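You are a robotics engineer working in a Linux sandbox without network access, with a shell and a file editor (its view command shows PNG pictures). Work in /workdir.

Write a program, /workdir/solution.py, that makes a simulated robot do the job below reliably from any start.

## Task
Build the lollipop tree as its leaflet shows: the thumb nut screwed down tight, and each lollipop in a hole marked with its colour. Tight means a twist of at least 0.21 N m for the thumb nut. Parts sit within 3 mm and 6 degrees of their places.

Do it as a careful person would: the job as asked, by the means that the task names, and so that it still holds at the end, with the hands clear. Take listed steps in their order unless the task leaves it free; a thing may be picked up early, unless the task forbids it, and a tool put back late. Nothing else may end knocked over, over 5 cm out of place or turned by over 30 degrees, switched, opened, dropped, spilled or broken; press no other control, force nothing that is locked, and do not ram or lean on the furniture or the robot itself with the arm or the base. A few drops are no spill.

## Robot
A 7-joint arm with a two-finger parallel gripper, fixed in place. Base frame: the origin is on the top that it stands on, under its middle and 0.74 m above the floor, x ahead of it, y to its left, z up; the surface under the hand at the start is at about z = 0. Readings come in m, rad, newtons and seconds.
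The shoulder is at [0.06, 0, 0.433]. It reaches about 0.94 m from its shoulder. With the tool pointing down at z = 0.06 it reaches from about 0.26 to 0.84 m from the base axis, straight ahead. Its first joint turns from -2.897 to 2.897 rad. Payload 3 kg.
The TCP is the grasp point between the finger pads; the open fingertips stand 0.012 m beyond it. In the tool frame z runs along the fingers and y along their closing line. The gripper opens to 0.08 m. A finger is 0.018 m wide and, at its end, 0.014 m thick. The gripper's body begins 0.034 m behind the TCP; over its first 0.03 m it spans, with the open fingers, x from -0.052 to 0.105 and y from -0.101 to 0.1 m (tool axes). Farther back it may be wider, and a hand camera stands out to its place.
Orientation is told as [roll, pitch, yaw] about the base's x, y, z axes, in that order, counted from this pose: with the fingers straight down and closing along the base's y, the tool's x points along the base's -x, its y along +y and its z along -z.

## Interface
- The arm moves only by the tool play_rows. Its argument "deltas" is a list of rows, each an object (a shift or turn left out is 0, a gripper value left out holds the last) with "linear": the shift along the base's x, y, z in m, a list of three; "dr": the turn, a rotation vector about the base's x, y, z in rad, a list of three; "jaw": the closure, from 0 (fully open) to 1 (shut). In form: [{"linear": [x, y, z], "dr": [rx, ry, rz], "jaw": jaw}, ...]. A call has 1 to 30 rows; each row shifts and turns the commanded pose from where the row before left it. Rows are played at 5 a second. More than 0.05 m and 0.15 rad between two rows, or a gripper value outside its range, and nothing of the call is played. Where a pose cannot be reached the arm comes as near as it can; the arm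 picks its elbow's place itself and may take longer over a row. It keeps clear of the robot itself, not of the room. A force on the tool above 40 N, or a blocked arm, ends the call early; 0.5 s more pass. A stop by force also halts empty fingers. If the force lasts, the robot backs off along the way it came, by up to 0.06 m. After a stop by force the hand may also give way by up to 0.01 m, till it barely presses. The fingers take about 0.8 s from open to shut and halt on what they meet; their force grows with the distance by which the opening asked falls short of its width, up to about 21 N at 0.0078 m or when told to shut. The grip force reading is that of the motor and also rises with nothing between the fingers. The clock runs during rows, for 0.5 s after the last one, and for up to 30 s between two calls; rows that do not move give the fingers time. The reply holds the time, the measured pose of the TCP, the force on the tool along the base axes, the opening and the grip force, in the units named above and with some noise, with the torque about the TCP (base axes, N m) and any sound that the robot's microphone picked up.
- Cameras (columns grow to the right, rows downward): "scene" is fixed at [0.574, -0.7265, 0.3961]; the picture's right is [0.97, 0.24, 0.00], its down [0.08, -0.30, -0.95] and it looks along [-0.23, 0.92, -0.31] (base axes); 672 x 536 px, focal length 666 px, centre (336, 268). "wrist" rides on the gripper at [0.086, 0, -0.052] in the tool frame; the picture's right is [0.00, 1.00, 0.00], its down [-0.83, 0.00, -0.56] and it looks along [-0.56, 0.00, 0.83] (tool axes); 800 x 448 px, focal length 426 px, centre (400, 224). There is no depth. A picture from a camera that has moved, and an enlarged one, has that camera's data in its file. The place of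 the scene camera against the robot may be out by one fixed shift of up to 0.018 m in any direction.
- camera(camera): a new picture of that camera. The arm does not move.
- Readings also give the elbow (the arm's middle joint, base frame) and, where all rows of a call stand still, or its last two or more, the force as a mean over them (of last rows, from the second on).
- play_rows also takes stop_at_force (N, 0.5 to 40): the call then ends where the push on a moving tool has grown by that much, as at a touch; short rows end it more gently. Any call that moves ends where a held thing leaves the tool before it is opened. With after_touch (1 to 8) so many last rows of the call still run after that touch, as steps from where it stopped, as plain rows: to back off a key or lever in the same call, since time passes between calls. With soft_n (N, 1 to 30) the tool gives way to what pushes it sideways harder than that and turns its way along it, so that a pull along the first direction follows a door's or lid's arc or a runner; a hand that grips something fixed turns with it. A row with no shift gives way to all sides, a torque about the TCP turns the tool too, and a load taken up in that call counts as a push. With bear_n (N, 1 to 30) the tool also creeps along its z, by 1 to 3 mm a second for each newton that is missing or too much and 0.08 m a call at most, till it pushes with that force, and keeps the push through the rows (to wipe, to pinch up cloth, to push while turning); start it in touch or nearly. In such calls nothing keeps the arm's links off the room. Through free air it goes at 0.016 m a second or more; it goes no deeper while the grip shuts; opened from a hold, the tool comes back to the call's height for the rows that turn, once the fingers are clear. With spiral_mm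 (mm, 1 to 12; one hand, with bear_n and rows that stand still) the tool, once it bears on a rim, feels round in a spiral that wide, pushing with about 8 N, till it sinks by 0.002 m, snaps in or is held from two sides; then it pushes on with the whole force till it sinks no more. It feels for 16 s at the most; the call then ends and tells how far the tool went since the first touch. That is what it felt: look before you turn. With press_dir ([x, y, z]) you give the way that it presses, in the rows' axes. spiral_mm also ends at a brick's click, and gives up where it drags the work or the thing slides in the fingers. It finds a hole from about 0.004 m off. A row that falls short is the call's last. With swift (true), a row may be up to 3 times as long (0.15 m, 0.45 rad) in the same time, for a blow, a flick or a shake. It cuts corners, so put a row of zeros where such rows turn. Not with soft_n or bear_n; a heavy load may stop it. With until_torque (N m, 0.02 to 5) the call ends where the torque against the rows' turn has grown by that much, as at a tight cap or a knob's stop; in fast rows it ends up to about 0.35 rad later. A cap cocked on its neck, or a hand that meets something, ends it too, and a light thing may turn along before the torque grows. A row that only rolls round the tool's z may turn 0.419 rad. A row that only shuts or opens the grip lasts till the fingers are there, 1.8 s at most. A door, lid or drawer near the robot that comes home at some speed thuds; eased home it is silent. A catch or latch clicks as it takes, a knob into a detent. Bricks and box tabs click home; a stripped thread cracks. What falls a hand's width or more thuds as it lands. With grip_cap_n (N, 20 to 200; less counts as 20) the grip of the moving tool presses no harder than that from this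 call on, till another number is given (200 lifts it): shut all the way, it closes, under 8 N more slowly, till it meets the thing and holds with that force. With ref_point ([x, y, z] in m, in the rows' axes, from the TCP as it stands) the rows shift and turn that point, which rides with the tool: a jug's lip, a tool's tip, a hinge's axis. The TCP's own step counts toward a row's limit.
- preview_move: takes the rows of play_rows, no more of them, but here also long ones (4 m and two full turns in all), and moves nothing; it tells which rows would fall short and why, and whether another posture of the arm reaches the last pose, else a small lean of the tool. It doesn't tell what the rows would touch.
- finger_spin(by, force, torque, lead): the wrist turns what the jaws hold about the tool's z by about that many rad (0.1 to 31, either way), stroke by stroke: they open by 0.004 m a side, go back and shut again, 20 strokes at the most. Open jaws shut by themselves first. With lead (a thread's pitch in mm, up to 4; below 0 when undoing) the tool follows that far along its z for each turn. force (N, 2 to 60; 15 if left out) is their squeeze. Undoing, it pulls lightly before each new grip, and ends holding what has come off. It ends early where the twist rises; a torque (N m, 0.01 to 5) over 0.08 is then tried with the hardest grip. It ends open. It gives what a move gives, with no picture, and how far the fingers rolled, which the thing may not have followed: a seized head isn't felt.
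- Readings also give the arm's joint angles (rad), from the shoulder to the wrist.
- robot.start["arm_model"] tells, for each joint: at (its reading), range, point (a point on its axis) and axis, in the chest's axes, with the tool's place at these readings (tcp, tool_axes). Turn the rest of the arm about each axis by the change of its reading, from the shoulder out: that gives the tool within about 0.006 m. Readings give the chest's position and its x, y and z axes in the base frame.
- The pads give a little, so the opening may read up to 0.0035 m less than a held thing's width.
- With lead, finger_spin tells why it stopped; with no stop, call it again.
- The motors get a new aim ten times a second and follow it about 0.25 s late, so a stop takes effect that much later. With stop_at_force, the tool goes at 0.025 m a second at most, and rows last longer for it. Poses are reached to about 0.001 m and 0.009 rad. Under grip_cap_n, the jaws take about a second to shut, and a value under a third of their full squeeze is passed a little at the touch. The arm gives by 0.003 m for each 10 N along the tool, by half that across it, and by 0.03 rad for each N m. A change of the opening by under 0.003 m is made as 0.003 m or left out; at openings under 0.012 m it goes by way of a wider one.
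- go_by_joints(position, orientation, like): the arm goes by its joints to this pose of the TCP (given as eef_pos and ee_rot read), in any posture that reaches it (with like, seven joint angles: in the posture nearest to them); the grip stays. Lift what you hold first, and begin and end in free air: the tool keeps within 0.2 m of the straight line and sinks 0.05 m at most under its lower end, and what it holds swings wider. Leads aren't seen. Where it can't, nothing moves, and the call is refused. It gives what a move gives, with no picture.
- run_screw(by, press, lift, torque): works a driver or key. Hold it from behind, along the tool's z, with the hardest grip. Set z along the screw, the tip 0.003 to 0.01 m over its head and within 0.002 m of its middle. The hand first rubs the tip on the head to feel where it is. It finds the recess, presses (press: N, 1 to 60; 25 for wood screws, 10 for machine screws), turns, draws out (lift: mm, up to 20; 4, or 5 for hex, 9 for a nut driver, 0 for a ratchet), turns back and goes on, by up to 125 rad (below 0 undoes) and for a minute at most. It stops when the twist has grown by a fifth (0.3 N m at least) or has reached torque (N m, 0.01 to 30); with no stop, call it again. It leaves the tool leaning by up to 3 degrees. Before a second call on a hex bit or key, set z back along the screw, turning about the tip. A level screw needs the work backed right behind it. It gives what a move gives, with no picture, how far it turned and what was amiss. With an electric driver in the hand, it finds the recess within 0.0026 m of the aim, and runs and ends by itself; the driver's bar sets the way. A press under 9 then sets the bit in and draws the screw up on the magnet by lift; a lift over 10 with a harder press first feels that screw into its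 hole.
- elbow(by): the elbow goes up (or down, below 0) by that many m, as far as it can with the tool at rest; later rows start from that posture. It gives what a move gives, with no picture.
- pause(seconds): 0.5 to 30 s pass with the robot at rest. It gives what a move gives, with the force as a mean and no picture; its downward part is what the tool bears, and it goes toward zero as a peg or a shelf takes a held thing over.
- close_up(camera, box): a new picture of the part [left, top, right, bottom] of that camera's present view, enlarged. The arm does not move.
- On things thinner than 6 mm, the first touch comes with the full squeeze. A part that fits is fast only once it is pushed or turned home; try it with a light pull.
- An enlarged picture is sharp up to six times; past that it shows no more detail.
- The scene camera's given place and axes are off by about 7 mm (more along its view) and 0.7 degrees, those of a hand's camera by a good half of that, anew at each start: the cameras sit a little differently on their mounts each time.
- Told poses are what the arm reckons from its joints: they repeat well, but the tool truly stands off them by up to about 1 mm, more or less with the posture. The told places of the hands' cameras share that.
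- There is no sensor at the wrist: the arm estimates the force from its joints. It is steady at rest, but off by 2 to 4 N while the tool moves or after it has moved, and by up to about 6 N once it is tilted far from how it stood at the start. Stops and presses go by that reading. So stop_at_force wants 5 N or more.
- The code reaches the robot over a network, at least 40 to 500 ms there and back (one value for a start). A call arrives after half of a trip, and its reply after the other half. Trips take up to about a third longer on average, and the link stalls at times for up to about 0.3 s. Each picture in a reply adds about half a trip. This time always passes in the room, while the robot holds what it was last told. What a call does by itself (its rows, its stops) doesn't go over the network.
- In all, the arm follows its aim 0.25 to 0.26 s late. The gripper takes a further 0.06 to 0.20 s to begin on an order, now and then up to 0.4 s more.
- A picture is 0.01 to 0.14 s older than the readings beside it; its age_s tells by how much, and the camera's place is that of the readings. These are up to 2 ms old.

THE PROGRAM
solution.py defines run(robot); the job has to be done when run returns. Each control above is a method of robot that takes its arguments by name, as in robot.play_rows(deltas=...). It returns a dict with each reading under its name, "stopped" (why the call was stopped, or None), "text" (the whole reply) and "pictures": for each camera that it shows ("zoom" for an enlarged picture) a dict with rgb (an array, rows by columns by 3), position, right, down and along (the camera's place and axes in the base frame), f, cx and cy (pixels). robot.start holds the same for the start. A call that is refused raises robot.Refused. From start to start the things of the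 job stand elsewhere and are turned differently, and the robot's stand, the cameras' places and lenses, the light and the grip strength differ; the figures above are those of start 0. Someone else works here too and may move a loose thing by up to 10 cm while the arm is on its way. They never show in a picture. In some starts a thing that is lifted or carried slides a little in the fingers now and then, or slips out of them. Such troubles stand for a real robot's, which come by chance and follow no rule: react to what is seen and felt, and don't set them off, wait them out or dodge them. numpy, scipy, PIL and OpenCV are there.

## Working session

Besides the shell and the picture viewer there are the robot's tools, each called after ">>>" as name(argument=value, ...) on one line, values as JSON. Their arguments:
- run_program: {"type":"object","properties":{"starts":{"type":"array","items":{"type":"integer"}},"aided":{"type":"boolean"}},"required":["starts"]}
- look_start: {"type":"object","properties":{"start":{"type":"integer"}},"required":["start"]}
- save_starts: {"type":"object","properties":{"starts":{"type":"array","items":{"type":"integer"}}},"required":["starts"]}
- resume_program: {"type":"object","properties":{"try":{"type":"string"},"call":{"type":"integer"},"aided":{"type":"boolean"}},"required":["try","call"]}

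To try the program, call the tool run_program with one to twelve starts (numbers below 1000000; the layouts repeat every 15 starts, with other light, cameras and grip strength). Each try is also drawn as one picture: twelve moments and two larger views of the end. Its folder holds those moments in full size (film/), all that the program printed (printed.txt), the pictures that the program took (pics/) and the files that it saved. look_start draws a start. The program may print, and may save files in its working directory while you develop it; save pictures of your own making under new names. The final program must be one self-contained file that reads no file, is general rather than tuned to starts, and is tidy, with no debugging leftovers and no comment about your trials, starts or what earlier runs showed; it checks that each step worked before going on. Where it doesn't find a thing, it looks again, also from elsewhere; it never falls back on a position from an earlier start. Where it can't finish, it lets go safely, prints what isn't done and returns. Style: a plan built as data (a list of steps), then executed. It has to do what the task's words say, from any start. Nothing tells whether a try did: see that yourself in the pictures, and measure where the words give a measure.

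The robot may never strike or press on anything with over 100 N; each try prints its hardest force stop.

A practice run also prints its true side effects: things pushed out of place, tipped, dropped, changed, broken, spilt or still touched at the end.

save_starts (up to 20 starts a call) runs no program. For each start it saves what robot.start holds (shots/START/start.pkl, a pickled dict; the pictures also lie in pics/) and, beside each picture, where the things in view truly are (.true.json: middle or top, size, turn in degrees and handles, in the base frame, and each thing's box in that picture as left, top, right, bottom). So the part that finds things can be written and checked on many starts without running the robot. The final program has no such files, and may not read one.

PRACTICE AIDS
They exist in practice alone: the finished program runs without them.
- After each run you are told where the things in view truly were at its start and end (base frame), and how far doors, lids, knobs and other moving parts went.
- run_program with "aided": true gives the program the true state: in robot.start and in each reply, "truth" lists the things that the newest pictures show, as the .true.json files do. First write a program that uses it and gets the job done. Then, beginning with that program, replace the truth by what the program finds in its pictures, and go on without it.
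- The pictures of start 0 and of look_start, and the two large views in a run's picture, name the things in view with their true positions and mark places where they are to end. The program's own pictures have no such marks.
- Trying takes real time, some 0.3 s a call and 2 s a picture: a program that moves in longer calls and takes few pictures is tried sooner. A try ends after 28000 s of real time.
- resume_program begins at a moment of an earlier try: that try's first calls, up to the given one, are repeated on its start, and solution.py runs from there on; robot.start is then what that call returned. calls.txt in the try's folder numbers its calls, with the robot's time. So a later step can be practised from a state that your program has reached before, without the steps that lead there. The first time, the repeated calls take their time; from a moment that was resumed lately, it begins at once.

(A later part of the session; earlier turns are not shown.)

```bash
cd /workdir; cat src/c_*.py src/d_*.py
```

```text
# ---------------------------------------------------------------- driving the robot

OPEN_GAP = 0.08


def floats(values):
    return [float(v) for v in values]


class Arm:
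    """The robot, with its readings and its commanded pose kept track of; heights count from the table."""

    def __init__(self, robot):
        self.robot, self.level = robot, 0.0
        self.note(robot.start)
        self.aim = self.place, self.axes

    def note(self, reply):
        self.place = reply["eef_pos"] + self.level * UP
        self.axes = Rotation.from_euler("xyz", reply["ee_rot"]).as_matrix() @ DOWN
        self.q, self.gap = np.array(reply["joint angles"]), reply["finger_gap"]

    def set_level(self, level):
        rise, self.level = (level - self.level) * UP, level
        self.place, self.aim = self.place + rise, (self.aim[0] + rise, self.aim[1])

    def call(self, control, **arguments):
        try:
            reply = getattr(self.robot, control)(**arguments)
        except self.robot.Refused as refusal:
            raise Trouble(f"{control} was refused: {refusal}") from None
        if "eef_pos" in reply:
            self.note(reply)
        return reply

    def play(self, rows, **options):
        """Plays rows, and tells whether they were cut short."""
        reply = self.call("play_rows", deltas=rows, **options)
        for row in rows:
            self.aim = self.aim[0] + row.get("linear", 0), turned(row.get("dr", (0, 0, 0))) @ self.aim[1]
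        cut = reply["stopped"] is not None or "out of reach" in reply["text"]
        if cut or "bear_n" in options:
            self.aim = self.place, self.axes
        return cut

    def move(self, places, axes=None, step=0.025, **options):
        """Straight legs through the places, turning on the first; tells whether they were cut short."""
        rows, turn = [], np.zeros(3) if axes is None else turn_between(self.aim[1], axes)
        for shift in np.diff(np.vstack([self.aim[0], places]), axis=0):
            count = int(max(norm(shift) / step, norm(turn) / 0.1)) + 1
            rows += [{"linear": floats(shift / count), "dr": floats(turn / count)}] * count
            turn = np.zeros(3)
        return any(self.play(rows[k:k + 30], **options) for k in range(0, len(rows), 30))

    def grip(self, gap):
        self.play([{"jaw": float(np.clip(1 - gap / OPEN_GAP, 0, 1))}])

    def go(self, goal):
        """A straight move of the joints, made in shorter legs where a long one is refused."""
        place, axes = tool_pose(goal)
        length = np.abs(goal - self.q).max()
        if length < 1.4:
            try:
                reply = self.call("go_by_joints", position=floats(place), like=floats(goal),
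                                  orientation=floats(Rotation.from_matrix(axes @ DOWN).as_euler("xyz")))
            except Trouble:
                if length < 0.3:
                    if self.move(place + self.level * UP, axes):
                        raise
                    return
            else:
                if reply["stopped"] is not None:
                    self.aim = self.place, self.axes
                    raise Trouble("the arm was stopped on its way")
                self.aim = place + self.level * UP, axes
                return
        for q in np.linspace(self.q, goal, max(2, int(length / 1.2) + 1) + 1)[1:]:
            self.go(q)
# ---------------------------------------------------------------- pictures

COLOURS = {  # range of hue in degrees, range of saturation
    "red": (-20, 10, 0.4, 1), "orange": (11, 28, 0.4, 1), "wood": (26, 39, 0.22, 0.52), "amber": (34, 43, 0.45, 1),
    "yellow": (37, 64, 0.52, 1), "green": (100, 165, 0.32, 1), "any orange": (5, 32, 0.2, 1),
}
TINTS = {"red tint": (0.82, -0.41, -0.41), "yellow tint": (0.5, 0.31, -0.81), "green tint": (-0.66, 0.75, -0.09)}


def lookup(image, pixels):
    """Bilinear samples of an image at pixel positions of any shape; zero outside."""
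    flat = np.float32(np.reshape(pixels, (-1, 2))) - 0.5
    padded = np.resize(flat, (len(flat) // 1024 + 1, 1024, 2))
    values = cv2.remap(image, padded, None, cv2.INTER_LINEAR).reshape(-1, *image.shape[2:])
    return values[:len(flat)].reshape(np.shape(pixels)[:-1] + image.shape[2:])


def told_pose(picture):
    return np.array(picture["position"]), np.column_stack([picture["right"], picture["down"], picture["along"]])


class Camera:
    """The wrist camera: its told place on the hand, and its small errors of mounting and of colour."""

    def __init__(self, picture, place, axes):
        eye, facing = told_pose(picture)
        self.seat, self.facing = (eye - place) @ axes, axes.T @ facing
        self.focal, self.centre = picture["f"], np.array([picture["cx"], picture["cy"]])
        self.drift, self.level, self.shift, self.turn = np.zeros(3), 0.0, np.zeros(3), np.eye(3)
        self.balance = np.ones(3, np.float32)

    def seat_on(self, views):
        """Makes the camera's told places agree with the hand's readings."""
        matrix = np.vstack([np.hstack([view.reading[1], np.eye(3)]) for view in views])
        offsets = np.concatenate([view.told[0] - view.reading[0] for view in views])
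        solution = np.linalg.lstsq(matrix, offsets, rcond=None)[0]
        self.seat, self.drift = solution[:3], solution[3:]
        self.facing = Rotation.from_matrix([view.reading[1].T @ view.told[1] for view in views]).mean().as_matrix()

    def balance_on(self, views):
        pixels = np.vstack([view.rgb[::7, ::7].reshape(-1, 3) for view in views]) + 1.0
        pixels = pixels[pixels.min(1) > 0.7 * pixels.max(1)]
        self.balance = np.float32(np.median(pixels.mean(1, keepdims=True) / pixels, 0))

    def hand_poses(self, eyes, axes):
        tool = axes @ self.facing.T
        return eyes - tool @ self.seat, tool

    def border(self, points):
        """How many pixels inside the picture's edge points of the tool's frame lie."""
        local = ((points - self.seat) @ self.facing - self.shift) @ self.turn
        return (self.centre - np.abs(self.focal * local[..., :2] / np.maximum(local[..., 2:], 0.005))).min(-1)


class View:
    """One picture of the wrist camera, with the hand's readings when it was taken."""

    def __init__(self, camera, picture, reading, gap):
        self.camera, self.told, self.reading, self.gap = camera, told_pose(picture), reading, gap
        self.focal, self.centre = picture["f"], np.array([picture["cx"], picture["cy"]])
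        self.rgb, self.layers = picture["rgb"], {}
        self.size = np.array(self.rgb.shape[1::-1])

    @property
    def mount(self):
        return self.told[0] - self.camera.drift + self.camera.level * UP

    @property
    def hand(self):
        return self.camera.hand_poses(self.mount, self.told[1])

    @property
    def eye(self):
        return self.mount + self.told[1] @ self.camera.shift

    @property
    def axes(self):
        return self.told[1] @ self.camera.turn

    def depth(self, points):
        return (points - self.eye) @ self.axes[:, 2]

    def project(self, points):
        local = (points - self.eye) @ self.axes
        return self.centre + self.focal * local[..., :2] / np.maximum(local[..., 2:], 0.005)

    def ray(self, pixels):
        local = (pixels - self.centre) / self.focal
        return unit(np.concatenate([local, np.ones_like(local[..., :1])], -1) @ self.axes.T)

    def on_level(self, pixels, z):
        ray = self.ray(pixels)
        return self.eye + ray * ((z - self.eye[2]) / np.minimum(ray[..., 2], -0.05))[..., None]

    def at(self, name, pixels):
        return lookup(self.layer(name), pixels)

    def shows(self, points):
        return (self.depth(points) > 0.02) & (self.at("open", self.project(points)) > 0.99)

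    def layer(self, name):
        if name not in self.layers:
            self.layers[name] = np.float32(self.make_layer(name))
        return self.layers[name]

    def make_layer(self, name):
        if name == "colour":
            return cv2.GaussianBlur(self.rgb * self.camera.balance / 255, None, 0.6)
        if name == "grey":
            return self.layer("colour").mean(2)
        if name == "tone":
            return np.log(self.layer("colour") + 0.08)
        if name in TINTS:
            return self.layer("tone") @ np.float32(TINTS[name])
        if name == "hsv":
            return cv2.cvtColor(self.layer("colour"), cv2.COLOR_RGB2HSV)
        if name == "open":
            return self.past_fingers()
        if name == "streaks":
            return self.streaks()
        if name.startswith("not "):
            return 1 - self.layer(name[4:])
        low, high, least, most = COLOURS[name]
        hue, saturation, value = np.moveaxis(self.layer("hsv"), 2, 0)
        return (((hue - low) % 360 < high - low) & (saturation > least) & (saturation <= most)
                & (saturation * value > 0.035))

    def past_fingers(self):
        mask = np.ones(self.rgb.shape[:2], np.uint8)
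        for middle, half, axes in finger_boxes(self.gap):
            corners = carried(*self.hand, box_edges((middle, half + 0.0005, axes), 1.0))
            cv2.fillConvexPoly(mask, cv2.convexHull(np.int32(self.project(corners))), 0)
        return mask

    def segments(self, least):
        found = cv2.createLineSegmentDetector().detect(np.uint8(np.clip(self.layer("grey") * 300, 0, 255)))[0]
        ends = np.zeros((0, 2, 2)) if found is None else found.reshape(-1, 2, 2) + 0.5
        return ends[(norm(ends[:, 1] - ends[:, 0]) > least) & (lookup(self.layer("open"), ends.mean(1)) > 0.5)]

    def streaks(self):
        """Straight edges and lines, as the cosine and sine of twice their direction."""
        image = np.zeros(self.rgb.shape[:2] + (2,), np.float32)
        for a, b in self.segments(14):
            angle = 2 * float(bearing(b - a))
            cv2.line(image, np.int32(16 * a - 8), np.int32(16 * b - 8), (np.cos(angle), np.sin(angle)), 1, 8, 4)
        return image


# ---------------------------------------------------------------- the leaflet

def sheet_point(across, up):
    return np.stack(np.broadcast_arrays(across, up * np.cos(SHEET_SLOPE), up * np.sin(SHEET_SLOPE)), -1)


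def leaflet_shape(place, yaw):
    """The leaflet on its easel, with the walls and the neighbouring work place that bound the bench."""
    top = sheet_point(0.0, SHEET_LENGTH)
    front = sheet_point(0.0, SHEET_LENGTH / 2), np.array([SHEET_WIDTH / 2, SHEET_LENGTH / 2, 0.002]), rx(SHEET_SLOPE)
    filling = front[0] - 0.012 * front[2][:, 2], front[1] + (0, -0.008, 0.01), front[2]
    back = span((-SHEET_WIDTH / 2, SHEET_WIDTH / 2), (top[1] - 0.005, SHEET_DEPTH), (0, top[2]))
    bounds = (span((-3, 3), (SHEET_DEPTH, 1), (0, 3)), span((-2, -BENCH_SIDE), (-0.65, 1), (0, 3)),
              span((BENCH_SIDE, 2), (-0.65, 1), (0, 0.22)))
    front, back, *others = (placed(box, place, rz(yaw)) for box in (front, back, filling, *bounds))
    return Shape.edged(front) + Shape([back, *others])


def find_leaflet(views, guess=None):
    """Place of the middle of the leaflet's lower edge and its heading, from its outline and printed grid."""
    rows, columns_ = np.array(SHEET_ROWS), np.array(SHEET_COLUMNS)
    level = sheet_point(*grid(np.linspace(-0.19, 0.19, 12), rows))
    rising = sheet_point(*grid(columns_, np.linspace(0.02, 0.26, 9)))
    points = np.vstack([level, rising])
    further = np.vstack([level + sheet_point(0.01, 0), rising + sheet_point(0, 0.01)])

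    def score(poses, blurred):
        places, axes, total = poses * (1, 1, 0), rz(poses[:, 2]), 0
        for view, streaks in blurred:
            pixels = view.project(carried(places, axes, points))
            angle = 2 * bearing(view.project(carried(places, axes, further)) - pixels)
            found = lookup(streaks, pixels)
            total = total + np.tanh(found[..., 0] * np.cos(angle) + found[..., 1] * np.sin(angle)).sum(1)
        return total

    def blur(width):
        return [(v, cv2.GaussianBlur(v.layer("streaks"), None, width) * 2.5 * width) for v in views]

    coarse, fine, starts = blur(4.0), blur(1.5), [] if guess is None else [[(*guess[0][:2], guess[1])]]
    for view, streaks in coarse if guess is None else ():
        ends = view.segments(45)
        ends = ends[np.argsort(-norm(ends[:, 1] - ends[:, 0]))[:25]]
        if len(ends):
            k, up, across = grid(np.arange(len(ends)), rows, np.arange(-0.19, 0.2, 0.012))
            a, b = (view.on_level(ends[k, end], up * np.sin(SHEET_SLOPE)) for end in (0, 1))
            yaw = bearing(b - a) + np.pi * (np.cross(b - a, a - SHOULDER)[:, 2] < 0)
            poses = (a + b) / 2 - (rz(yaw) @ sheet_point(across, up)[..., None])[..., 0]
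            poses[:, 2] = yaw
            starts.append(poses[np.argsort(-score(poses, [(view, streaks)]))[:60]])
    if not starts:
        raise Trouble("the leaflet is not in view")
    poses = np.vstack(starts)
    steps = np.column_stack(grid(*[(-1, 0, 1)] * 3)) * (1, 1, 4)
    for keep, size, blurred in ((12, 0.004, coarse), (4, 0.002, coarse), (2, 0.001, fine), (1, 0.0004, fine)):
        poses = poses[np.argsort(-score(poses, blurred))[:keep]]
        for _ in range(5):
            trials = poses[:, None] + size * steps
            best = score(trials.reshape(-1, 3), blurred).reshape(len(poses), -1).argmax(1)
            poses = trials[np.arange(len(poses)), best]
    if score(poses, fine)[0] < 45:
        raise Trouble("the leaflet is not in view")
    return at_height(poses[0], 0.0), poses[0, 2]
```

```bash
cd /workdir; cat src/e_*.py
```

```text
# ---------------------------------------------------------------- the things

FLAT, FLAT_TURNING, FREE, UPRIGHT, ANYHOW = (0, 1), (0, 1, 5), (0, 1, 2), (0, 1, 2, 5), (0, 1, 2, 3, 4, 5)


def circle(radius, z=0.0, count=32):
    return radius * heading(np.linspace(0, 2 * np.pi, count, endpoint=False)) + z * UP


@dataclass(eq=False)
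class Thing:
    """A rigid thing: its pose, the convex patches of colour that it shows, and the room that it takes."""
    name: str
    place: np.ndarray
    axes: np.ndarray
    slides = FLAT  # the ways in which a picture can show it to have moved on the table
    radius = 0.047  # of the patch of table that it needs

    @property
    def title(self):
        return self.name

    @property
    def yaw(self):
        return bearing(self.axes[:, 0])

    def world(self, points):
        return self.place + points @ self.axes.T

    def moved(self, place, axes):
        """The thing after a change of frame."""
        return replace(self, place=place + axes @ self.place, axes=axes @ self.axes)

    def seen_from(self, place, axes):
        return self.moved(-place @ axes, axes.T)

    def shifted(self, shift):
        return replace(self, place=self.place + shift)

    def taken_as(self, kind):
        return kind(self.name, self.place, self.axes)

    def drum(self, radius, bottom, top):
        return self.place[0], self.place[1], radius, self.place[2] + bottom, self.place[2] + top

    def rings(self, *rings):
        """Rings of balls round its axis, each given by its height, its radius and the balls' radius."""
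        return np.vstack([balls_at(self.world(circle(radius, z, int(radius / 0.0019) + 1)), size) for z, radius, size in rings])

    def outlines(self, view):
        return [(colour, *outline(view, points)) for colour, points in self.patches(view)
                if view.depth(points).min() > 0.02]


class Foot(Thing):
    radius = FOOT_RADIUS

    def patches(self, view):
        return [("orange", self.world(np.vstack([circle(FOOT_RADIUS, z, 40) for z in (0.001, FOOT_THICKNESS - 0.004)])))]

    def shape(self):
        return Shape(drums=[self.drum(FOOT_RADIUS, 0, FOOT_THICKNESS), self.drum(COLLAR_RADIUS, 0, COLLAR_TOP),
                            self.drum(0.01, 0, NUT_SEAT), self.drum(0.004, 0, STUD_TOP)],
                     balls=self.rings((FOOT_THICKNESS - 0.003, FOOT_RADIUS - 0.003, 0.003),
                                      (STUD_TOP - 0.003, 0, 0.005),
                                      *((z, 0, 0.01) for z in np.arange(POST_SHOULDER, 0.04, -0.014))))


class Post(Thing):
    def patches(self, view):
        return [("not any orange", self.world(circle(POST_SIDE / np.sqrt(2), POST_SHOULDER, 4) @ rz(np.pi / 4)))]


class Tier(Thing):
    slides = FLAT_TURNING

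    @property
    def kind(self):
        return TIERS[self.name]

    @property
    def radius(self):
        return self.kind.radius

    def holes(self):
        return [(colour, self.world(self.kind.ring * heading(angle) + DISC_THICKNESS * UP))
                for colour, angle in self.kind.marks]

    def patches(self, view):
        return [(colour, hole + circle(MARK_RADIUS, count=24) @ self.axes.T) for colour, hole in self.holes()]

    def shape(self):
        kind, size = self.kind, DISC_THICKNESS / 4
        return Shape(drums=[self.drum(kind.radius, 0, DISC_THICKNESS), self.drum(kind.hub, 0, kind.height)],
                     balls=self.rings((size, kind.radius - size, 1.3 * size), (3 * size, kind.radius - size, 1.3 * size),
                                      (2 * size, 0.55 * kind.radius, 2 * size), (kind.height - 0.003, kind.hub - 0.003, 0.004)))


class GlossyTier(Tier):
    """A tier from near by and at a slant, where glare may wash its marks out."""

    def patches(self, view):
        return [(f"{colour} tint", points) for colour, points in super().patches(view)]


class WholeTier(GlossyTier):
    """A tier in the hand, where the rim of its disc can be measured too."""

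    def patches(self, view):
        rim = np.vstack([circle(self.kind.radius, z, 30) for z in (0.0005, DISC_THICKNESS)])
        return super().patches(view) + [("tone", self.world(rim))]


class Nut(Thing):
    def patches(self, view):
        rings = ((0.011, 0), (NUT_RADIUS - 0.0006, 0.0057), (NUT_RADIUS - 0.0006, 0.019), (0.011, NUT_HEIGHT))
        return [("amber", self.world(np.vstack([circle(*ring, 20) for ring in rings])))]

    def shape(self):
        return Shape(drums=[self.drum(NUT_RADIUS, 0, NUT_HEIGHT)],
                     balls=self.rings((0.007, NUT_RADIUS - 0.007, 0.007), (NUT_HEIGHT - 0.006, NUT_RADIUS - 0.007, 0.007)))


class Block(Thing):
    slides = FLAT_TURNING

    @property
    def box(self):
        half = np.array([BLOCK_LENGTH, BLOCK_WIDTHS[self.name], BLOCK_HEIGHT]) / 2
        return self.place + half[2] * UP, half, self.axes

    def patches(self, view):
        return [("wood", box_edges(self.box, 1.0))]

    def shape(self):
        edged = Shape.edged(self.box)
        return Shape(edged.boxes, balls=edged.balls[edged.balls[:, 2] > 0.01])


class Lollipop(Thing):
    """Named by its colour; its place is the head's middle and its z runs down the stick."""

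    @property
    def title(self):
        return f"{self.name} lollipop"

    @property
    def stick(self):
        return self.axes[:, 2]

    @property
    def tip(self):
        return self.place + STICK_REACH * self.stick

    def pointing(self, stick):
        return replace(self, axes=rz(bearing(stick)) @ ry(np.arccos(np.clip(stick[2], -1, 1))))

    def patches(self, view):
        sight = self.place - view.eye
        shrink = 1 - (HEAD_RADIUS / norm(sight)) ** 2
        rim = circle(HEAD_RADIUS * np.sqrt(max(shrink, 0))) @ (swing(view.axes[:, 2], unit(sight)) @ view.axes).T
        return [(self.name, view.eye + shrink * sight + rim)]

    def shape(self):
        along = np.concatenate([[0, 0.017, 0.0235], np.linspace(0.033, STICK_REACH - STICK_RADIUS, 7)])
        sizes = [BELT_RADIUS, 0.0035, 0.0058] + [STICK_RADIUS] * 7
        return Shape(balls=balls_at(self.place + along[:, None] * self.stick, sizes))


class WrappedHead(Lollipop):
    """A lollipop's head from near by, with the flared twist of its wrapper."""

    def patches(self, view):
        return super().patches(view) + [(self.name, self.world(np.vstack([circle(*ring, 16) for ring in TWIST])))]


class WholeLollipop(WrappedHead):
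    """A lollipop from near by, where the sides and the end of its stick can be measured too."""
    slides = FLAT_TURNING

    def outlines(self, view):
        sight = unit(self.tip - view.eye)
        side = unit(np.cross(self.stick, sight))
        front = np.cross(self.stick, side) * np.sign(self.stick @ sight)
        middles = self.place + np.linspace(0.035, STICK_REACH - 0.004, 10)[:, None] * self.stick
        end = self.tip + STICK_RADIUS * (0.9 * front + np.linspace(-0.45, 0.45, 6)[:, None] * side)
        points = np.vstack([middles + STICK_RADIUS * side, middles - STICK_RADIUS * side, end])
        run = unit(view.project(self.tip) - view.project(middles[0]))
        across = np.array([run[1], -run[0]])
        across *= np.sign(across @ (view.project(self.tip + 0.001 * side) - view.project(self.tip)))
        return super().outlines(view) + [("tone", points, np.repeat([across, -across, run], [10, 10, 6], 0))]


# ---------------------------------------------------------------- fitting things to their outlines

WIDE, NEAR, FINE = (0.01, 0.006, 0.003, 0.0015), (0.004, 0.0025, 0.0015, 0.001), (0.0015, 0.001, 0.0007)


def outline(view, points):
    """Points round the outline of a convex patch, and the outward direction of each in the picture."""
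    pixels, count = view.project(points), max(len(points), 40 * (len(points) < 16))
    corners = cv2.convexHull(np.float32(pixels), returnPoints=False).ravel()
    corners = np.append(corners, corners[0])
    sides = np.diff(pixels[corners], axis=0)
    walked = np.concatenate([[0], np.cumsum(norm(sides) + 1e-9)])
    where = np.interp((np.arange(count) + 0.5) / count * walked[-1], walked, np.arange(len(walked)))
    k, share = where.astype(int), (where % 1)[:, None]
    return (points[corners[k]] * (1 - share) + points[corners[k + 1]] * share,
            unit(sides[k] @ [[0, -1], [1, 0]] + 1e-12))


def edge_offsets(view, thing, reach):
    """Where the thing's outline should be, the pixels it moves per metre, and how far off it is (nan: not there)."""
    found = [np.zeros((0, 7))]
    for colour, points, normals in thing.outlines(view):
        pixels, depths = view.project(points), np.maximum(view.depth(points), 0.02)
        width = max(1.5, reach * view.focal / depths.mean())
        step = max(0.5, width / 16)
        offsets = step * np.arange(-int(width / step) - 4, int(width / step) + 5)
        line = pixels[:, None] + offsets[:, None] * normals[:, None]
        summed = np.cumsum(view.at(colour, line), 1)
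        inner, outer = (summed[:, 4:-4] - summed[:, :-8]) / 4, (summed[:, 8:] - summed[:, 4:-4]) / 4
        contrast = norm(inner - outer) if colour == "tone" else inner - outer
        rows, best = np.arange(len(line)), (contrast * (1 - 0.3 * np.abs(offsets[4:-4]) / width)).argmax(1)
        graded = colour == "tone" or colour in TINTS
        edge = offsets[4:-4][best] + step * (0.5 if graded else 4 * (inner + outer)[rows, best] - 3.5)
        edge[contrast[rows, best] < (0.07 if graded else 0.6)] = np.nan
        local = np.column_stack([normals * view.focal, -((pixels - view.centre) * normals).sum(1)])
        near = pixels[:, None] + np.array([-2, 0, 2])[:, None] * normals[:, None]
        visible = (view.at("open", near).min(1) > 0.99) & (view.at("open", line[rows, best + 8]) > 0.99)
        found.append(np.column_stack([points, local @ view.axes.T / depths[:, None], edge])[visible])
    found = np.vstack(found)
    return found[:, :3], found[:, 3:6], found[:, 6]


def edge_equations(view, thing, reach):
    """For each edge found: how a shift, a turn and a swelling of the thing move it, its offset and its scale."""
    points, slopes, offsets = edge_offsets(view, thing, reach)
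    points, slopes, offsets = (a[np.isfinite(offsets)] for a in (points, slopes, offsets))
    return (np.column_stack([slopes, np.cross(points - thing.place, slopes), norm(slopes)]), offsets,
            np.maximum(1.2, 0.5 * reach * norm(slopes)), points)


def robust_solve(matrix, offsets, scales, priors, start):
    """Least squares that ignores offsets far beyond their scale; the priors say how large the unknowns may be."""
    offsets, solution = offsets + matrix @ start, start
    for widen in (4, 3, 2, 1.5, 1, 1):
        weights = np.maximum(0, 1 - ((offsets - matrix @ solution) / (widen * scales)) ** 2) ** 2
        weighted = matrix.T * weights / (0.4 * scales) ** 2
        solution = np.linalg.solve(weighted @ matrix + np.diag(np.asarray(priors) ** -2.0), weighted @ offsets)
    return solution


def nudged(thing, freedoms, amounts):
    change = np.zeros(6)
    change[list(freedoms)] = amounts
    return replace(thing, place=thing.place + change[:3], axes=turned(change[3:]) @ thing.axes)


def fit(thing, views, freedoms, reaches=NEAR, doubt=(0.01, 0.2)):
    """The thing moved, in the given freedoms and by about doubt (metres, radians), onto its outline in the views."""
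    priors = np.append(np.repeat(doubt, 3)[list(freedoms)], 0.00025)
    change, fitted = np.zeros(len(priors)), thing
    for reach in reaches:
        matrix, offsets, scales, _ = map(np.concatenate, zip(*(edge_equations(v, fitted, reach) for v in views)))
        change = robust_solve(matrix[:, [*freedoms, 6]], offsets, scales, priors, np.append(change[:-1], 0))
        fitted = nudged(thing, freedoms, change[:-1])
    return fitted


def support(thing, view, room=None, reach=0.0015):
    """How many points of the thing's outline a view confirms, and how many it ought to show."""
    points, _, offsets = edge_offsets(view, thing, reach)
    if room is not None and len(points):
        offsets = offsets[~room.hides(view.eye, points)]
    return np.array([np.isfinite(offsets).sum(), len(offsets)])


def confirmed(thing, views, room=None, share=0.5, least=12):
    """Whether the views that ought to show the thing do so."""
    counts = sum(support(thing, view, room) for view in views)
    return counts[0] >= max(least, share * counts[1])


def calibrate(camera, things, views, reaches):
    """Finds the camera's errors of mounting and the table's level from things that stood still in the views."""
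    for reach in reaches:
        starts = np.cumsum([7 + 3 * len(views)] + [len(freedoms) + 1 for _, freedoms in things])
        equations = []
        for (j, view), (k, (thing, freedoms)) in product(enumerate(views), enumerate(things)):
            matrix, offsets, scales, points = edge_equations(view, thing, reach)
            block, slopes = np.zeros((len(offsets), starts[-1])), matrix[:, :3]
            block[:, :3] = -slopes @ view.told[1]
            block[:, 3:6] = -np.cross(points - view.eye, slopes) @ view.told[1]
            block[:, 6] = -slopes[:, 2]
            block[:, 7 + 3 * j:10 + 3 * j] = -slopes
            block[:, starts[k]:starts[k + 1]] = matrix[:, [*freedoms, 6]]
            equations.append((block, offsets, scales))
        priors = [0.005] * 3 + [0.01] * 3 + [0.0007] + [0.00025] * 3 * len(views)
        priors += [prior for _, freedoms in things for prior in [0.1] * len(freedoms) + [0.0003]]
        change = robust_solve(*map(np.concatenate, zip(*equations)), priors, np.zeros(starts[-1]))
        camera.shift, camera.turn = camera.shift + change[:3], turned(change[3:6]) @ camera.turn
        camera.level += change[6]
        things = [(nudged(thing, freedoms, change[starts[k]:starts[k + 1] - 1]), freedoms)
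                  for k, (thing, freedoms) in enumerate(things)]
```

```bash
cd /workdir; cat src/f_*.py
```

```text
# ---------------------------------------------------------------- finding things

CELL, CLEAR_STICK = 0.003, 0.9
STATIONS = np.concatenate([[0.017, 0.022], np.linspace(0.031, STICK_REACH - 0.0015, 12),
                           STICK_REACH + np.array([0.003, 0.006])])


class TopView:
    """The bench as seen from above, put together from several views."""

    def __init__(self, views, leaflet, fixtures):
        self.views, (self.origin, self.yaw), self.maps = views, leaflet, {}
        across, ahead = np.meshgrid(np.arange(-BENCH_SIDE, BENCH_SIDE, CELL), np.arange(-0.68, SHEET_DEPTH, CELL))
        self.cells = self.origin + np.stack([across, ahead, 0 * ahead], -1) @ rz(self.yaw).T
        coarse, self.weights = self.cells[::8, ::8] + 0.02 * UP, []
        for view in views:
            clear = np.float32(~fixtures.hides(view.eye, coarse)) * (0.4 / norm(coarse - view.eye)) ** 3
            self.weights.append(cv2.resize(clear, self.cells.shape[1::-1]) * view.shows(self.cells))

    def map(self, colour, z):
        """From 1 where all views show the colour at that height to -1 where none does; 0 where unseen."""
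        if (colour, z) not in self.maps:
            votes = sum(weight * (2 * view.at(colour, view.project(self.cells + z * UP)) - 1)
                        for view, weight in zip(self.views, self.weights))
            self.maps[colour, z] = np.float32(votes / (sum(self.weights) + 0.03))
        return self.maps[colour, z]

    def match(self, patterns, z, size, angles):
        """The best place and axes for patterns (colour, signed distance from its patches), and its score."""
        span_ = CELL * np.arange(-int(size / CELL), int(size / CELL) + 1)
        points, best = np.stack(np.meshgrid(span_, span_, [0]), -1)[:, :, 0], (-1,)
        for angle in angles:
            total = 0
            for colour, distance in patterns:
                gaps = distance(points @ rz(angle))
                inside, border = gaps < -0.001, (gaps > 0.002) & (gaps < 0.008)
                kernel = np.float32(inside / inside.sum() - border / border.sum())
                total = total + cv2.filter2D(self.map(colour, z), -1, kernel, borderType=cv2.BORDER_CONSTANT)
            cell = np.unravel_index(total.argmax(), total.shape)
            if total[cell] / 2 / len(patterns) > best[0]:
                best = total[cell] / 2 / len(patterns), self.cells[cell], rz(self.yaw + angle)
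        return best


def find_foot(top):
    score, place, axes = top.match([("orange", lambda p: norm(p) - FOOT_RADIUS)], 0.012, FOOT_RADIUS + 0.01, [0.0])
    return fit(Foot("foot", place, axes), top.views, FLAT, WIDE) if score > 0.4 else None


def find_tier(top, name, screwed_down=False):
    """A tier by its marks: on the table, in its seat, or else caught on the post or on something low."""
    kind = TIERS[name]

    def marks(colour):
        middles = kind.ring * heading(np.array([angle for c, angle in kind.marks if c == colour]))
        return colour, lambda p: np.abs(norm(p[..., None, :] - middles).min(-1) - 0.007) - 0.004

    patterns, angles = [marks(c) for c in sorted(dict(kind.marks))], np.arange(0, np.pi / 2, 0.004 / kind.ring)
    searches = ((0, kind.seat), 0.3), ((0, 0.013, BLOCK_HEIGHT, 0.055, kind.seat, POST_SHOULDER), 0.15)
    for heights, least in [((kind.seat,), 0.1)] if screwed_down else searches:
        matches = [(*top.match(patterns, z + DISC_THICKNESS, kind.ring + 0.02, angles), z) for z in heights]
        for score, place, axes, z in sorted(matches, key=lambda match: -match[0]):
            if score > least:
                tier = Tier(name, place + z * UP, axes)
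                if not screwed_down:
                    tier = fit(tier, top.views, ANYHOW, WIDE[1:], (0.01, 0.1))
                if z in (0, kind.seat) and abs(tier.place[2] - z) < 0.003 and tier.axes[2, 2] > np.cos(rad(3)):
                    tier = fit(Tier(name, at_height(tier.place, z), rz(tier.yaw)), top.views, FLAT_TURNING)
                if confirmed(tier, top.views, share=0.3):
                    return tier
    return None


def find_block(top, name):
    half = np.array([BLOCK_LENGTH / 2, BLOCK_WIDTHS[name] / 2, 1])
    score, place, axes = top.match([("wood", lambda p: (np.abs(p) - half).max(-1))], BLOCK_HEIGHT, 0.135,
                                   rad(np.arange(0, 180, 3)))
    return fit(Block(name, place, axes), top.views, FLAT_TURNING, WIDE) if score > 0.5 else None


def round_blobs(view, colour):
    """Middles and radii, in pixels, of the round parts of a colour's patches."""
    mask = np.uint8(view.layer(colour))
    outlines = [c for c in cv2.findContours(mask, cv2.RETR_EXTERNAL, cv2.CHAIN_APPROX_SIMPLE)[0] if len(c) > 6]
    depth = cv2.distanceTransform(cv2.drawContours(mask, outlines, -1, 1, -1), cv2.DIST_L2, 5)
    blobs = []
    while depth.max() > 4 and len(blobs) < 30:
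        _, radius, _, middle = cv2.minMaxLoc(depth)
        blobs.append((np.array(middle) + 0.5, radius))
        cv2.circle(depth, middle, int(1.5 * radius), 0, -1)
    return blobs


def ball_votes(views, colour, places, radius):
    """For each view and place, how well a ball shows there (1 at best), or nan where it is out of the picture."""
    ring, votes = circle(1.0, count=12)[:, :2], []
    for view in views:
        pixels = view.project(places)[:, None]
        size = (radius * view.focal / np.maximum(view.depth(places), 0.02))[:, None, None]
        inside, outside = (view.at(colour, pixels + share * size * ring).mean(1) for share in (0.75, 1.4))
        votes.append(np.where(view.shows(places), inside - outside, np.nan))
    return np.array(votes)


def find_balls(views, colour, radius, room, heights):
    """Middles of balls of a colour, the surest first."""
    found = []
    for view in views:
        for pixel, size in round_blobs(view, colour):
            places = view.on_level(pixel, heights)
            ratio = size * view.depth(places) / (radius * view.focal)
            places = places[(ratio > 0.72) & (ratio < 1.25) & (room.solid_distance(places) > radius - 0.006)]
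            if len(places):
                votes = ball_votes(views, colour, places, radius)
                total = np.nansum(np.maximum(votes - 0.3, -0.15), 0) - 2 * places[:, 2]
                found.append((total.max(), places[total.argmax()]))
    kept = []
    for total, place in sorted(found, key=lambda f: -f[0]):
        if total > 0.25 and all(norm(place - other) > 1.5 * radius for other in kept):
            kept.append(place)
    return kept


def middle_hue(place, views, radius):
    hues = [view.at("hsv", view.project(place + circle(radius, count=12)))
            for view in views if view.shows(place)] + [np.zeros((0, 3))]
    hues = np.vstack(hues)
    hues = hues[(hues[:, 1] > 0.5) & (np.abs(hues[:, 0] - 45) < 15), 0]
    return np.median(hues) if len(hues) else 0.0


def find_nut(views, room, foot):
    """The nut: on the stud, or else standing on the table or on another part."""
    nuts = [fit(Nut("nut", at_height(foot.place, NUT_SEAT + 0.004), np.eye(3)), views, (2,), WIDE[1:])] if foot else []
    heights = np.array([0, DISC_THICKNESS, BLOCK_HEIGHT] + [kind.seat + DISC_THICKNESS for kind in TIERS.values()])
    nuts += [fit(Nut("nut", place - 0.015 * UP, np.eye(3)), views, FLAT)
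             for place in find_balls(views, "amber", NUT_RADIUS, room, heights + 0.015)]
    return next((nut for nut in nuts if confirmed(nut, views, room)
                 and 30 < middle_hue(nut.place + 0.015 * UP, views, 0.006) < 43), None)


def sideways(pixels):
    """For lines of pixels, the direction across each."""
    return (unit(pixels[:, -1] - pixels[:, 0] + 1e-9) @ [[0, 1], [-1, 0]])[:, None]


def stick_votes(view, lollipop, sticks, hidden):
    """For each direction, how well the view shows a wrapper's twist and then a white stick that way."""
    points = lollipop.place + STATIONS[:, None] * sticks[:, None]
    pixels = view.project(points)
    scale = view.focal / np.maximum(view.depth(points), 0.02)
    side = sideways(pixels) * scale[..., None]
    left, a, b, right = (view.at("tone", pixels + across * side) for across in (-0.0036, -0.0007, 0.0007, 0.0036))
    middle = (a + b) / 2
    lighter = middle.min(-1) - np.maximum(left.min(-1), right.min(-1))
    unlike = np.minimum(norm(middle - left), norm(middle - right)) - 0.5 * norm(left - right) - np.ptp(middle, axis=-1)
    ridge = np.tanh(np.maximum(lighter, 0.35 * unlike) / 0.15).clip(0)
    twist = view.at(lollipop.name, pixels[:, :2]) - 0.5
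    past_head = norm(pixels - view.project(lollipop.place)) > (HEAD_RADIUS + 0.002) * scale
    votes = np.hstack([3 * twist, ridge[:, 2:-2] - 0.15, -ridge[:, -2:]])
    return (votes * (past_head & ~hidden & (view.at("open", pixels) > 0.99))).sum(1) / 15


def directions(count):
    k = np.arange(count) + 0.5
    z = 1 - 2 * k / count
    return np.sqrt(1 - z * z)[:, None] * heading(k * np.pi * (3 - np.sqrt(5))) + z[:, None] * UP


def best_direction(score, sticks):
    for keep, spread in ((10, 0.025), (4, 0.01), (2, 0.004)):
        sticks = sticks[np.argsort(-score(sticks))[:keep]]
        sticks = unit(np.vstack([sticks] + [sticks + size * spread * offset
                                            for size in (0.5, 1.2) for offset in directions(14)]))
    return sticks[score(sticks).argmax()]


def find_stick(lollipop, views, room):
    """The lollipop with its stick turned as the views show it and as it can rest."""
    views = sorted((v for v in views if v.shows(lollipop.place)), key=lambda v: norm(v.eye - lollipop.place))[:6]
    room = room.around(lollipop.place, 0.1)
    aloft = min(lollipop.place[2], room.solid_distance(lollipop.place)) > HEAD_RADIUS + 0.02

    def score(sticks):
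        tips = lollipop.place + STICK_REACH * sticks
        inside = room.solid_distance(lollipop.place + STATIONS[:, None] * sticks[:, None]) < -0.002
        resting = 3 * (sticks[:, 2] < -0.99) if aloft else np.exp(-((tips[:, 2] - STICK_RADIUS) / 0.002) ** 2)
        return (sum(stick_votes(view, lollipop, sticks, inside) for view in views) + 0.1 * resting
                - 2 * (tips[:, 2] < -0.001) - 0.5 * inside[:, :7].any(1))

    drop = np.clip((lollipop.place[2] - STICK_RADIUS) / STICK_REACH, -1, 1)
    return lollipop.pointing(best_direction(score, np.vstack([directions(2500), circle(np.sqrt(1 - drop ** 2), -drop, 240)])))


def same_head(head, other, views):
    """Whether a head is another one over again, be it at a wrong distance from the camera."""
    offset = other.place - head.place
    sights = [unit(head.place - view.eye) for view in views if view.shows(head.place)]
    return norm(offset) < 0.02 or (head.name == other.name and all(norm(np.cross(s, offset)) < 0.008 for s in sights))


def find_heads(views, room, known=()):
    """The heads of the lollipops, other than those already known."""
    found = list(known)
    for colour in LOLLIPOP_COLOURS:
        for place in find_balls(views, colour, HEAD_RADIUS, room, np.arange(HEAD_HEIGHT, 0.2, 0.004)):
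            head = fit(Lollipop(colour, place, np.eye(3)), views, FREE)
            if head.place[2] < HEAD_HEIGHT + 0.004:
                head = fit(replace(head, place=at_height(head.place, HEAD_HEIGHT)), views, FLAT)
            if (not any(same_head(head, other, views) for other in found) and confirmed(head, views, room)
                    and room.solid_distance(head.place) > HEAD_RADIUS / 2
                    and (colour != "yellow" or middle_hue(head.place, views, 0.005) > 43)):
                found.append(head)
    return found[len(known):]


def standing(colour, hole):
    return Lollipop(colour, hole + (STICK_REACH - HOLE_DEPTH) * UP, DOWN)


def seated_in(hole, head):
    """The lollipop standing in the hole, if its head is where it then would be."""
    reach = hole - HOLE_DEPTH * UP - head.place
    fits = norm(reach[:2]) < 0.01 and abs(norm(reach) - STICK_REACH) < 0.005 and reach[2] < 0
    return head.pointing(unit(reach)) if fits else None


def find_planted(views, room, colour, hole):
    head = fit(standing(colour, hole), views, FLAT, WIDE[1:], (0.004, 0))
    return seated_in(hole, head) if confirmed(head, views, room, share=0.33) else None


def find_things(views, leaflet, screwed_down):
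    """Everything on the bench that the views show; under the tight nut the tiers stand as one."""
    room = leaflet_shape(*leaflet) + STAND
    top = TopView(views, leaflet, room)
    large = find_tier(top, "large tier", screwed_down)
    if screwed_down:
        small = large and Tier("small tier", at_height(large.place, TIERS["small tier"].seat), large.axes)
    else:
        small = find_tier(top, "small tier")
    hidden = large is not None and large.place[2] == large.kind.seat
    foot = Foot("foot", at_height(large.place, 0), large.axes) if hidden else find_foot(top)
    things = [t for t in (foot, large, small, *(find_block(top, name) for name in BLOCK_WIDTHS)) if t]
    room = sum((thing.shape() for thing in things), room)
    marks = [mark for tier in (large, small) if tier for mark in tier.holes()]
    planted = list(filter(None, (find_planted(views, room, *mark) for mark in marks if screwed_down)))
    for head in find_heads(views, room, planted):
        seated = (seated_in(hole, head) for _, hole in marks)
        things.append(next(filter(None, seated), None) or find_stick(head, views, room))
    return things + planted + list(filter(None, [find_nut(views, room, foot)]))


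def calibrate_on_bench(camera, views, leaflet):
    """Calibrates the camera, first roughly on the big things and then on the marks and the heads."""
    camera.seat_on(views)
    for finely in (False, True):
        room = leaflet_shape(*leaflet) + STAND
        top = TopView(views, leaflet, room)
        things = [t for t in (find_foot(top), *(find_block(top, name) for name in BLOCK_WIDTHS)) if t]
        if finely:
            tiers = [t for t in (find_tier(top, name) for name in TIERS) if t]
            things = tiers + find_heads(views, sum((thing.shape() for thing in things + tiers), room))
        calibrate(camera, [(t, FREE if t.place[2] > 0.02 else t.slides) for t in things], views,
                  (0.003, 0.002, 0.0015) if finely else (0.02, 0.012, 0.006, 0.003))
        leaflet = find_leaflet(views, leaflet)
    return leaflet


def find_post(view, foot):
    """The square post, from an enlarged picture from above."""
    posts = [fit(Post("post", foot.place, rz(yaw)), [view], FLAT_TURNING, (0.003, 0.0015, 0.0007, 0.0004))
             for yaw in rad([0, 22.5, 45, 67.5])]
    post = max(posts, key=lambda p: support(p, view, reach=0.0003)[0])
    found, due = support(post, view, reach=0.0003)
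    if found < max(20, 0.6 * due):
        raise Trouble("the post's square is not clear")
    return post


def held_stick_votes(view, tones, lollipop, sticks):
    """For each direction, how well a near view shows the two sides of a stick that ends where it should."""
    stations = np.concatenate([np.linspace(0.034, STICK_REACH - 0.005, 14),
                               STICK_REACH + 0.001 * np.array([-3.1, -2.3, -1.5, -0.7, 0.0, 1.1, 1.7, 2.4])])
    points = lollipop.place + stations[:, None] * sticks[:, None]
    pixels = view.project(points)
    side = sideways(pixels) * view.focal / view.depth(points)[..., None]
    left, a, middle, b, right = (lookup(tones, pixels + across * side) for across in (-0.0028, -0.001, 0, 0.001, 0.0028))
    sides = (np.tanh(norm(left - a) / 0.12) + np.tanh(norm(right - b) / 0.12)) / 2
    core = (a + 2 * middle + b) / 4
    ridge, steps = norm(core - left) + norm(core - right) - norm(left - right), norm(np.diff(core, axis=1))
    inside, beyond = ridge[:, 15:19].min(1), ridge[:, 19:].mean(1)
    ending = (inside - beyond) / (inside + 2 * beyond + 0.04)
    evenness = (steps[:, 18] - steps[:, 10:17].max(1)) / (steps[:, 10:19].max(1) + 0.04)
    return sides[:, :18].mean(1) + 0.35 * ending + 0.25 * evenness


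def find_held_lollipop(views, held):
    """The lollipop between the fingers, measured afresh as far as the views show it; poses are in the tool's frame."""
    view, (place, axes) = views[-1], views[-1].hand
    expected = found = held.moved(place, axes).taken_as(WrappedHead)
    across = unit(np.cross(expected.place - view.eye, axes[:, 1]))
    pitch, skew = grid(rad(np.arange(-30, 31, 0.75)), rad(np.arange(-14, 14.1, 0.5)))

    def votes(sticks):
        return np.mean([held_stick_votes(view, other.layer("tone"), head, sticks) for other in views], 0)

    def score(sticks):
        moved = norm(view.ray(view.project(head.place + STICK_REACH * sticks)) - unit(expected.tip - view.eye))
        return votes(sticks) + 0.12 * np.exp(-(moved / 0.006) ** 2) - 0.8 * norm(sticks - expected.stick)

    for _ in range(2):
        head = expected.pointing(found.stick)
        slide = max(np.arange(-0.012, 0.0121, 0.001),
                    key=lambda d: support(head.shifted(d * across), view, reach=0.001)[0] - 500 * abs(d))
        head = fit(head.shifted(slide * across), [view], FREE, FINE, (0.0005, 0))
        stick = best_direction(score, axes @ ry(pitch) @ rz(skew) @ held.stick)
        clear = votes(stick[None])[0] > CLEAR_STICK
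        DEBUG.append(votes(stick[None])[0])
        found = head.pointing(stick if clear else expected.stick)
    if not confirmed(found, [view], share=0.3):
        raise Trouble("the lollipop is not between the fingers")
    if clear:
        found = fit(found.taken_as(WholeLollipop), [view], ANYHOW, (0.0004,), (0.0002, 0.01))
    return found.taken_as(Lollipop).seen_from(place, axes)
DEBUG=[]
```

```bash
cd /workdir; cat src/g_*.py
```

```text
# ---------------------------------------------------------------- the bench: what is known, and looking again

BUSY_SPACE = Shape([span((-2, 2), (-2, 2), (0, 0.2))])
OVERVIEW = ((-0.3, -0.36), (-0.3, -0.06), (0.03, -0.1), (0.36, -0.06), (0.36, -0.36), (0.03, -0.36))
INVENTORY = {"foot": 1, "nut": 1, "red": 4, "yellow": 4, "green": 4, **dict.fromkeys([*TIERS, *BLOCK_WIDTHS], 1)}


def camera_axes(azimuth, tilt, roll):
    """Axes of a camera that looks down, leaning by tilt so that it looks toward azimuth."""
    return rz(azimuth) @ ry(-tilt) @ rz(roll - azimuth) @ DOWN


class Bench:
    """The things on the table and in the hand, as last seen."""

    def __init__(self, robot):
        self.arm = Arm(robot)
        self.camera = Camera(robot.start["pictures"]["wrist"], self.arm.place, self.arm.axes)
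        self.leaflet, self.things, self.surveys = None, [], 0
        self.held, self.holds = None, None  # the thing in the hand, in the tool's frame, and the kind of its hold
        self.way_out = None  # the places by which the hand gets clear from where it is
        self.setbacks = []  # the visits that did not work out
        self.cleared_at = self.handy_at = None  # where the foot stood when it had room round it, and was within reach
        self.known = self.checked = self.post_measured = self.nut_tight = False

    def named(self, name):
        return [thing for thing in self.things if thing.name == name]

    def find(self, name):
        if not self.named(name):
            raise Trouble(f"the {name} was not found")
        return self.named(name)[0]

    def room(self, *without):
        fixtures = leaflet_shape(*self.leaflet) if self.leaflet else Shape()
        return sum((thing.shape() for thing in self.things if thing not in without), fixtures)

    def on_post(self, thing):
        return any(norm((thing.place - foot.place)[:2]) < 0.006 for foot in self.named("foot"))

    def mounted(self, name):
        return any(self.on_post(tier) and abs(tier.place[2] - tier.kind.seat) < 0.003 for tier in self.named(name))

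    def holes(self, colour):
        return [(tier, k) for name in TIERS if self.mounted(name) for tier in self.named(name)
                for k, (mark, _) in enumerate(tier.holes()) if mark == colour]

    def planted(self, colour):
        """For each hole of the colour, the lollipop that stands in it, or None."""
        return [next((lollipop for lollipop in self.named(colour) if seated_in(tier.holes()[k][1], lollipop)), None)
                for tier, k in self.holes(colour)]

    def loose(self, *colours):
        return [lollipop for colour in colours for lollipop in self.named(colour) if lollipop not in self.planted(colour)]

    def travel(self, goal):
        arm, room = self.arm, self.room()
        load = None if self.held is None else self.held.shape().balls
        if clearance(BUSY_SPACE, np.array([arm.q, goal]), arm.gap, load).min() > 0.01:
            room = room + BUSY_SPACE
        route = find_route(room, arm.q, goal, arm.gap, load)
        if route is None:
            raise NoWay("there is no free way")
        for q in route:
            arm.go(q)

    def picture(self):
        picture = self.arm.call("camera", camera="wrist")["pictures"]["wrist"]
        return View(self.camera, picture, (self.arm.place, self.arm.axes), self.arm.gap)

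    def zoom(self, view, points):
        """An enlarged picture of the part of the present view that holds the points."""
        pixels = view.project(points)
        half = np.maximum((np.ptp(pixels, axis=0) / view.size).max() / 2, 1 / 12).clip(0, 0.5) * view.size
        middle = np.clip((pixels.min(0) + pixels.max(0)) / 2, half, view.size - half)
        box = [int(v) for v in np.concatenate([middle - half, middle + half])]
        picture = self.arm.call("close_up", camera="wrist", box=box)["pictures"]["zoom"]
        return View(self.camera, picture, view.reading, view.gap)

    def look_at(self, target, distance, azimuth, tilt, roll, cost):
        """Takes a picture of the target from the handiest of the given sides, with the hand above everything."""
        room, axes = self.room() + BUSY_SPACE, camera_axes(azimuth, tilt, roll)
        places, tools = self.camera.hand_poses(target - np.reshape(distance, (-1, 1)) * axes[..., 2], axes)
        free = hand_clearance((room + OWN_BODY).around(target, 0.7, 0.1), places, tools, self.arm.gap) > 0.015
        order = np.argsort(np.where(free, cost, np.inf))[:min(200, free.sum())]
        q, effort = best_postures(room, places[order], tools[order], self.arm.q)
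        for k in np.argsort(effort + cost[order])[:min(4, np.isfinite(effort).sum())]:
            with suppress(NoWay):
                self.travel(q[k])
                return self.picture()
        raise NoWay("there is no free place to look from")

    def look_around(self):
        """Turns the hand on the spot, high over the table, until the leaflet is found."""
        arm, views = self.arm, []
        out = bearing(arm.place - SHOULDER)
        for reach, height in ((0.4, 0.46), (0.36, 0.56)):
            arm.move(at_height(SHOULDER + reach * heading(out), height), step=0.045)
            for wrist in (1.9, 0.63, -0.63, -1.9, -3.14):
                arm.go(np.append(arm.q[:6], wrist))
                views.append(self.picture())
            self.camera.balance_on(views)
            with suppress(Trouble):
                self.leaflet = find_leaflet(views)
                return views
        raise Trouble("the leaflet was not found")

    def overview(self, slant):
        """Pictures that cover the table in front of the leaflet, from straight above or slanting toward the robot."""
        place, yaw = self.leaflet
        azimuth, tilt, roll = grid(rad(np.arange(0, 360, 45)), rad([0, 10, 20, 30, 40]), yaw + rad(np.arange(0, 360, 30)))
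        azimuth, tilt, roll = (a[(tilt > 0) | (azimuth == 0)] for a in (azimuth, tilt, roll))
        views, spots = [], [place + rz(yaw) @ (across, ahead, 0) for across, ahead in OVERVIEW]
        nearest = np.argmin(norm(np.array(spots) - self.arm.place)) if self.surveys else 0
        treetop = [foot.place + 0.1 * UP for foot in self.named("foot") if self.nut_tight]
        for target in spots[nearest:] + spots[:nearest] + treetop:
            sight = camera_axes(azimuth, tilt, roll)[..., 2]
            wanted = np.sin(slant) * heading(bearing(-target) + self.surveys % 3 - 1) - np.cos(slant) * UP
            cost = 2 * norm(sight - wanted) + 0.6 * np.abs(np.cos(roll - yaw)) + STAND.hides(target - 0.44 * sight, target)
            with suppress(NoWay):
                views.append(self.look_at(target, 0.44, azimuth, tilt, roll, cost))
        return views

    def survey(self):
        """Finds all things afresh; while any is missing, looks from other sides too."""
        views = [] if self.leaflet else self.look_around()
        for slant in rad([0, 35]):
            views += self.overview(slant)
            if not views:
                raise Trouble("the bench could not be looked at")
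            if not self.surveys:
                self.leaflet = calibrate_on_bench(self.camera, views, self.leaflet)
                self.arm.set_level(self.camera.level)
            self.surveys += 1
            self.things = find_things(views, self.leaflet, self.nut_tight)
            if all(len(self.named(name)) == count for name, count in INVENTORY.items()):
                return

    def look_again(self, thing, view, freedoms=None, reaches=NEAR):
        """The thing as the view shows it now; as it was where the view cannot tell."""
        room = self.room(thing).around(thing.place, 0.4) + STAND
        close = isinstance(thing, Lollipop) and view.depth(thing.place) < 0.25
        model = thing.taken_as(WholeLollipop) if close else thing
        fitted = fit(model, [view], freedoms or model.slides, reaches, (0.004, 0.06))
        found, due = support(fitted, view, room)
        if due < 16:
            return thing
        if found < 0.5 * due:
            raise Trouble(f"the {thing.title} is not where it was")
        return fitted.taken_as(type(thing))

    def follow_tree(self, tier, view):
        """Measures a mounted tier, and moves the whole tree along with it."""
        fitted = self.look_again(tier, view, UPRIGHT, WIDE[1:])
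        if abs(fitted.place[2] - tier.kind.seat) > 0.004:
            raise Trouble(f"the {tier.name} is not in its seat")
        turn = rz(fitted.yaw - tier.yaw)
        shift = at_height(fitted.place - turn @ tier.place, 0)
        for thing in self.things:
            if thing.name == "foot" or (thing.place[2] > 0.03 and norm((thing.place - fitted.place)[:2]) < 0.095):
                thing.place, thing.axes = shift + turn @ thing.place, turn @ thing.axes
        return fitted
```

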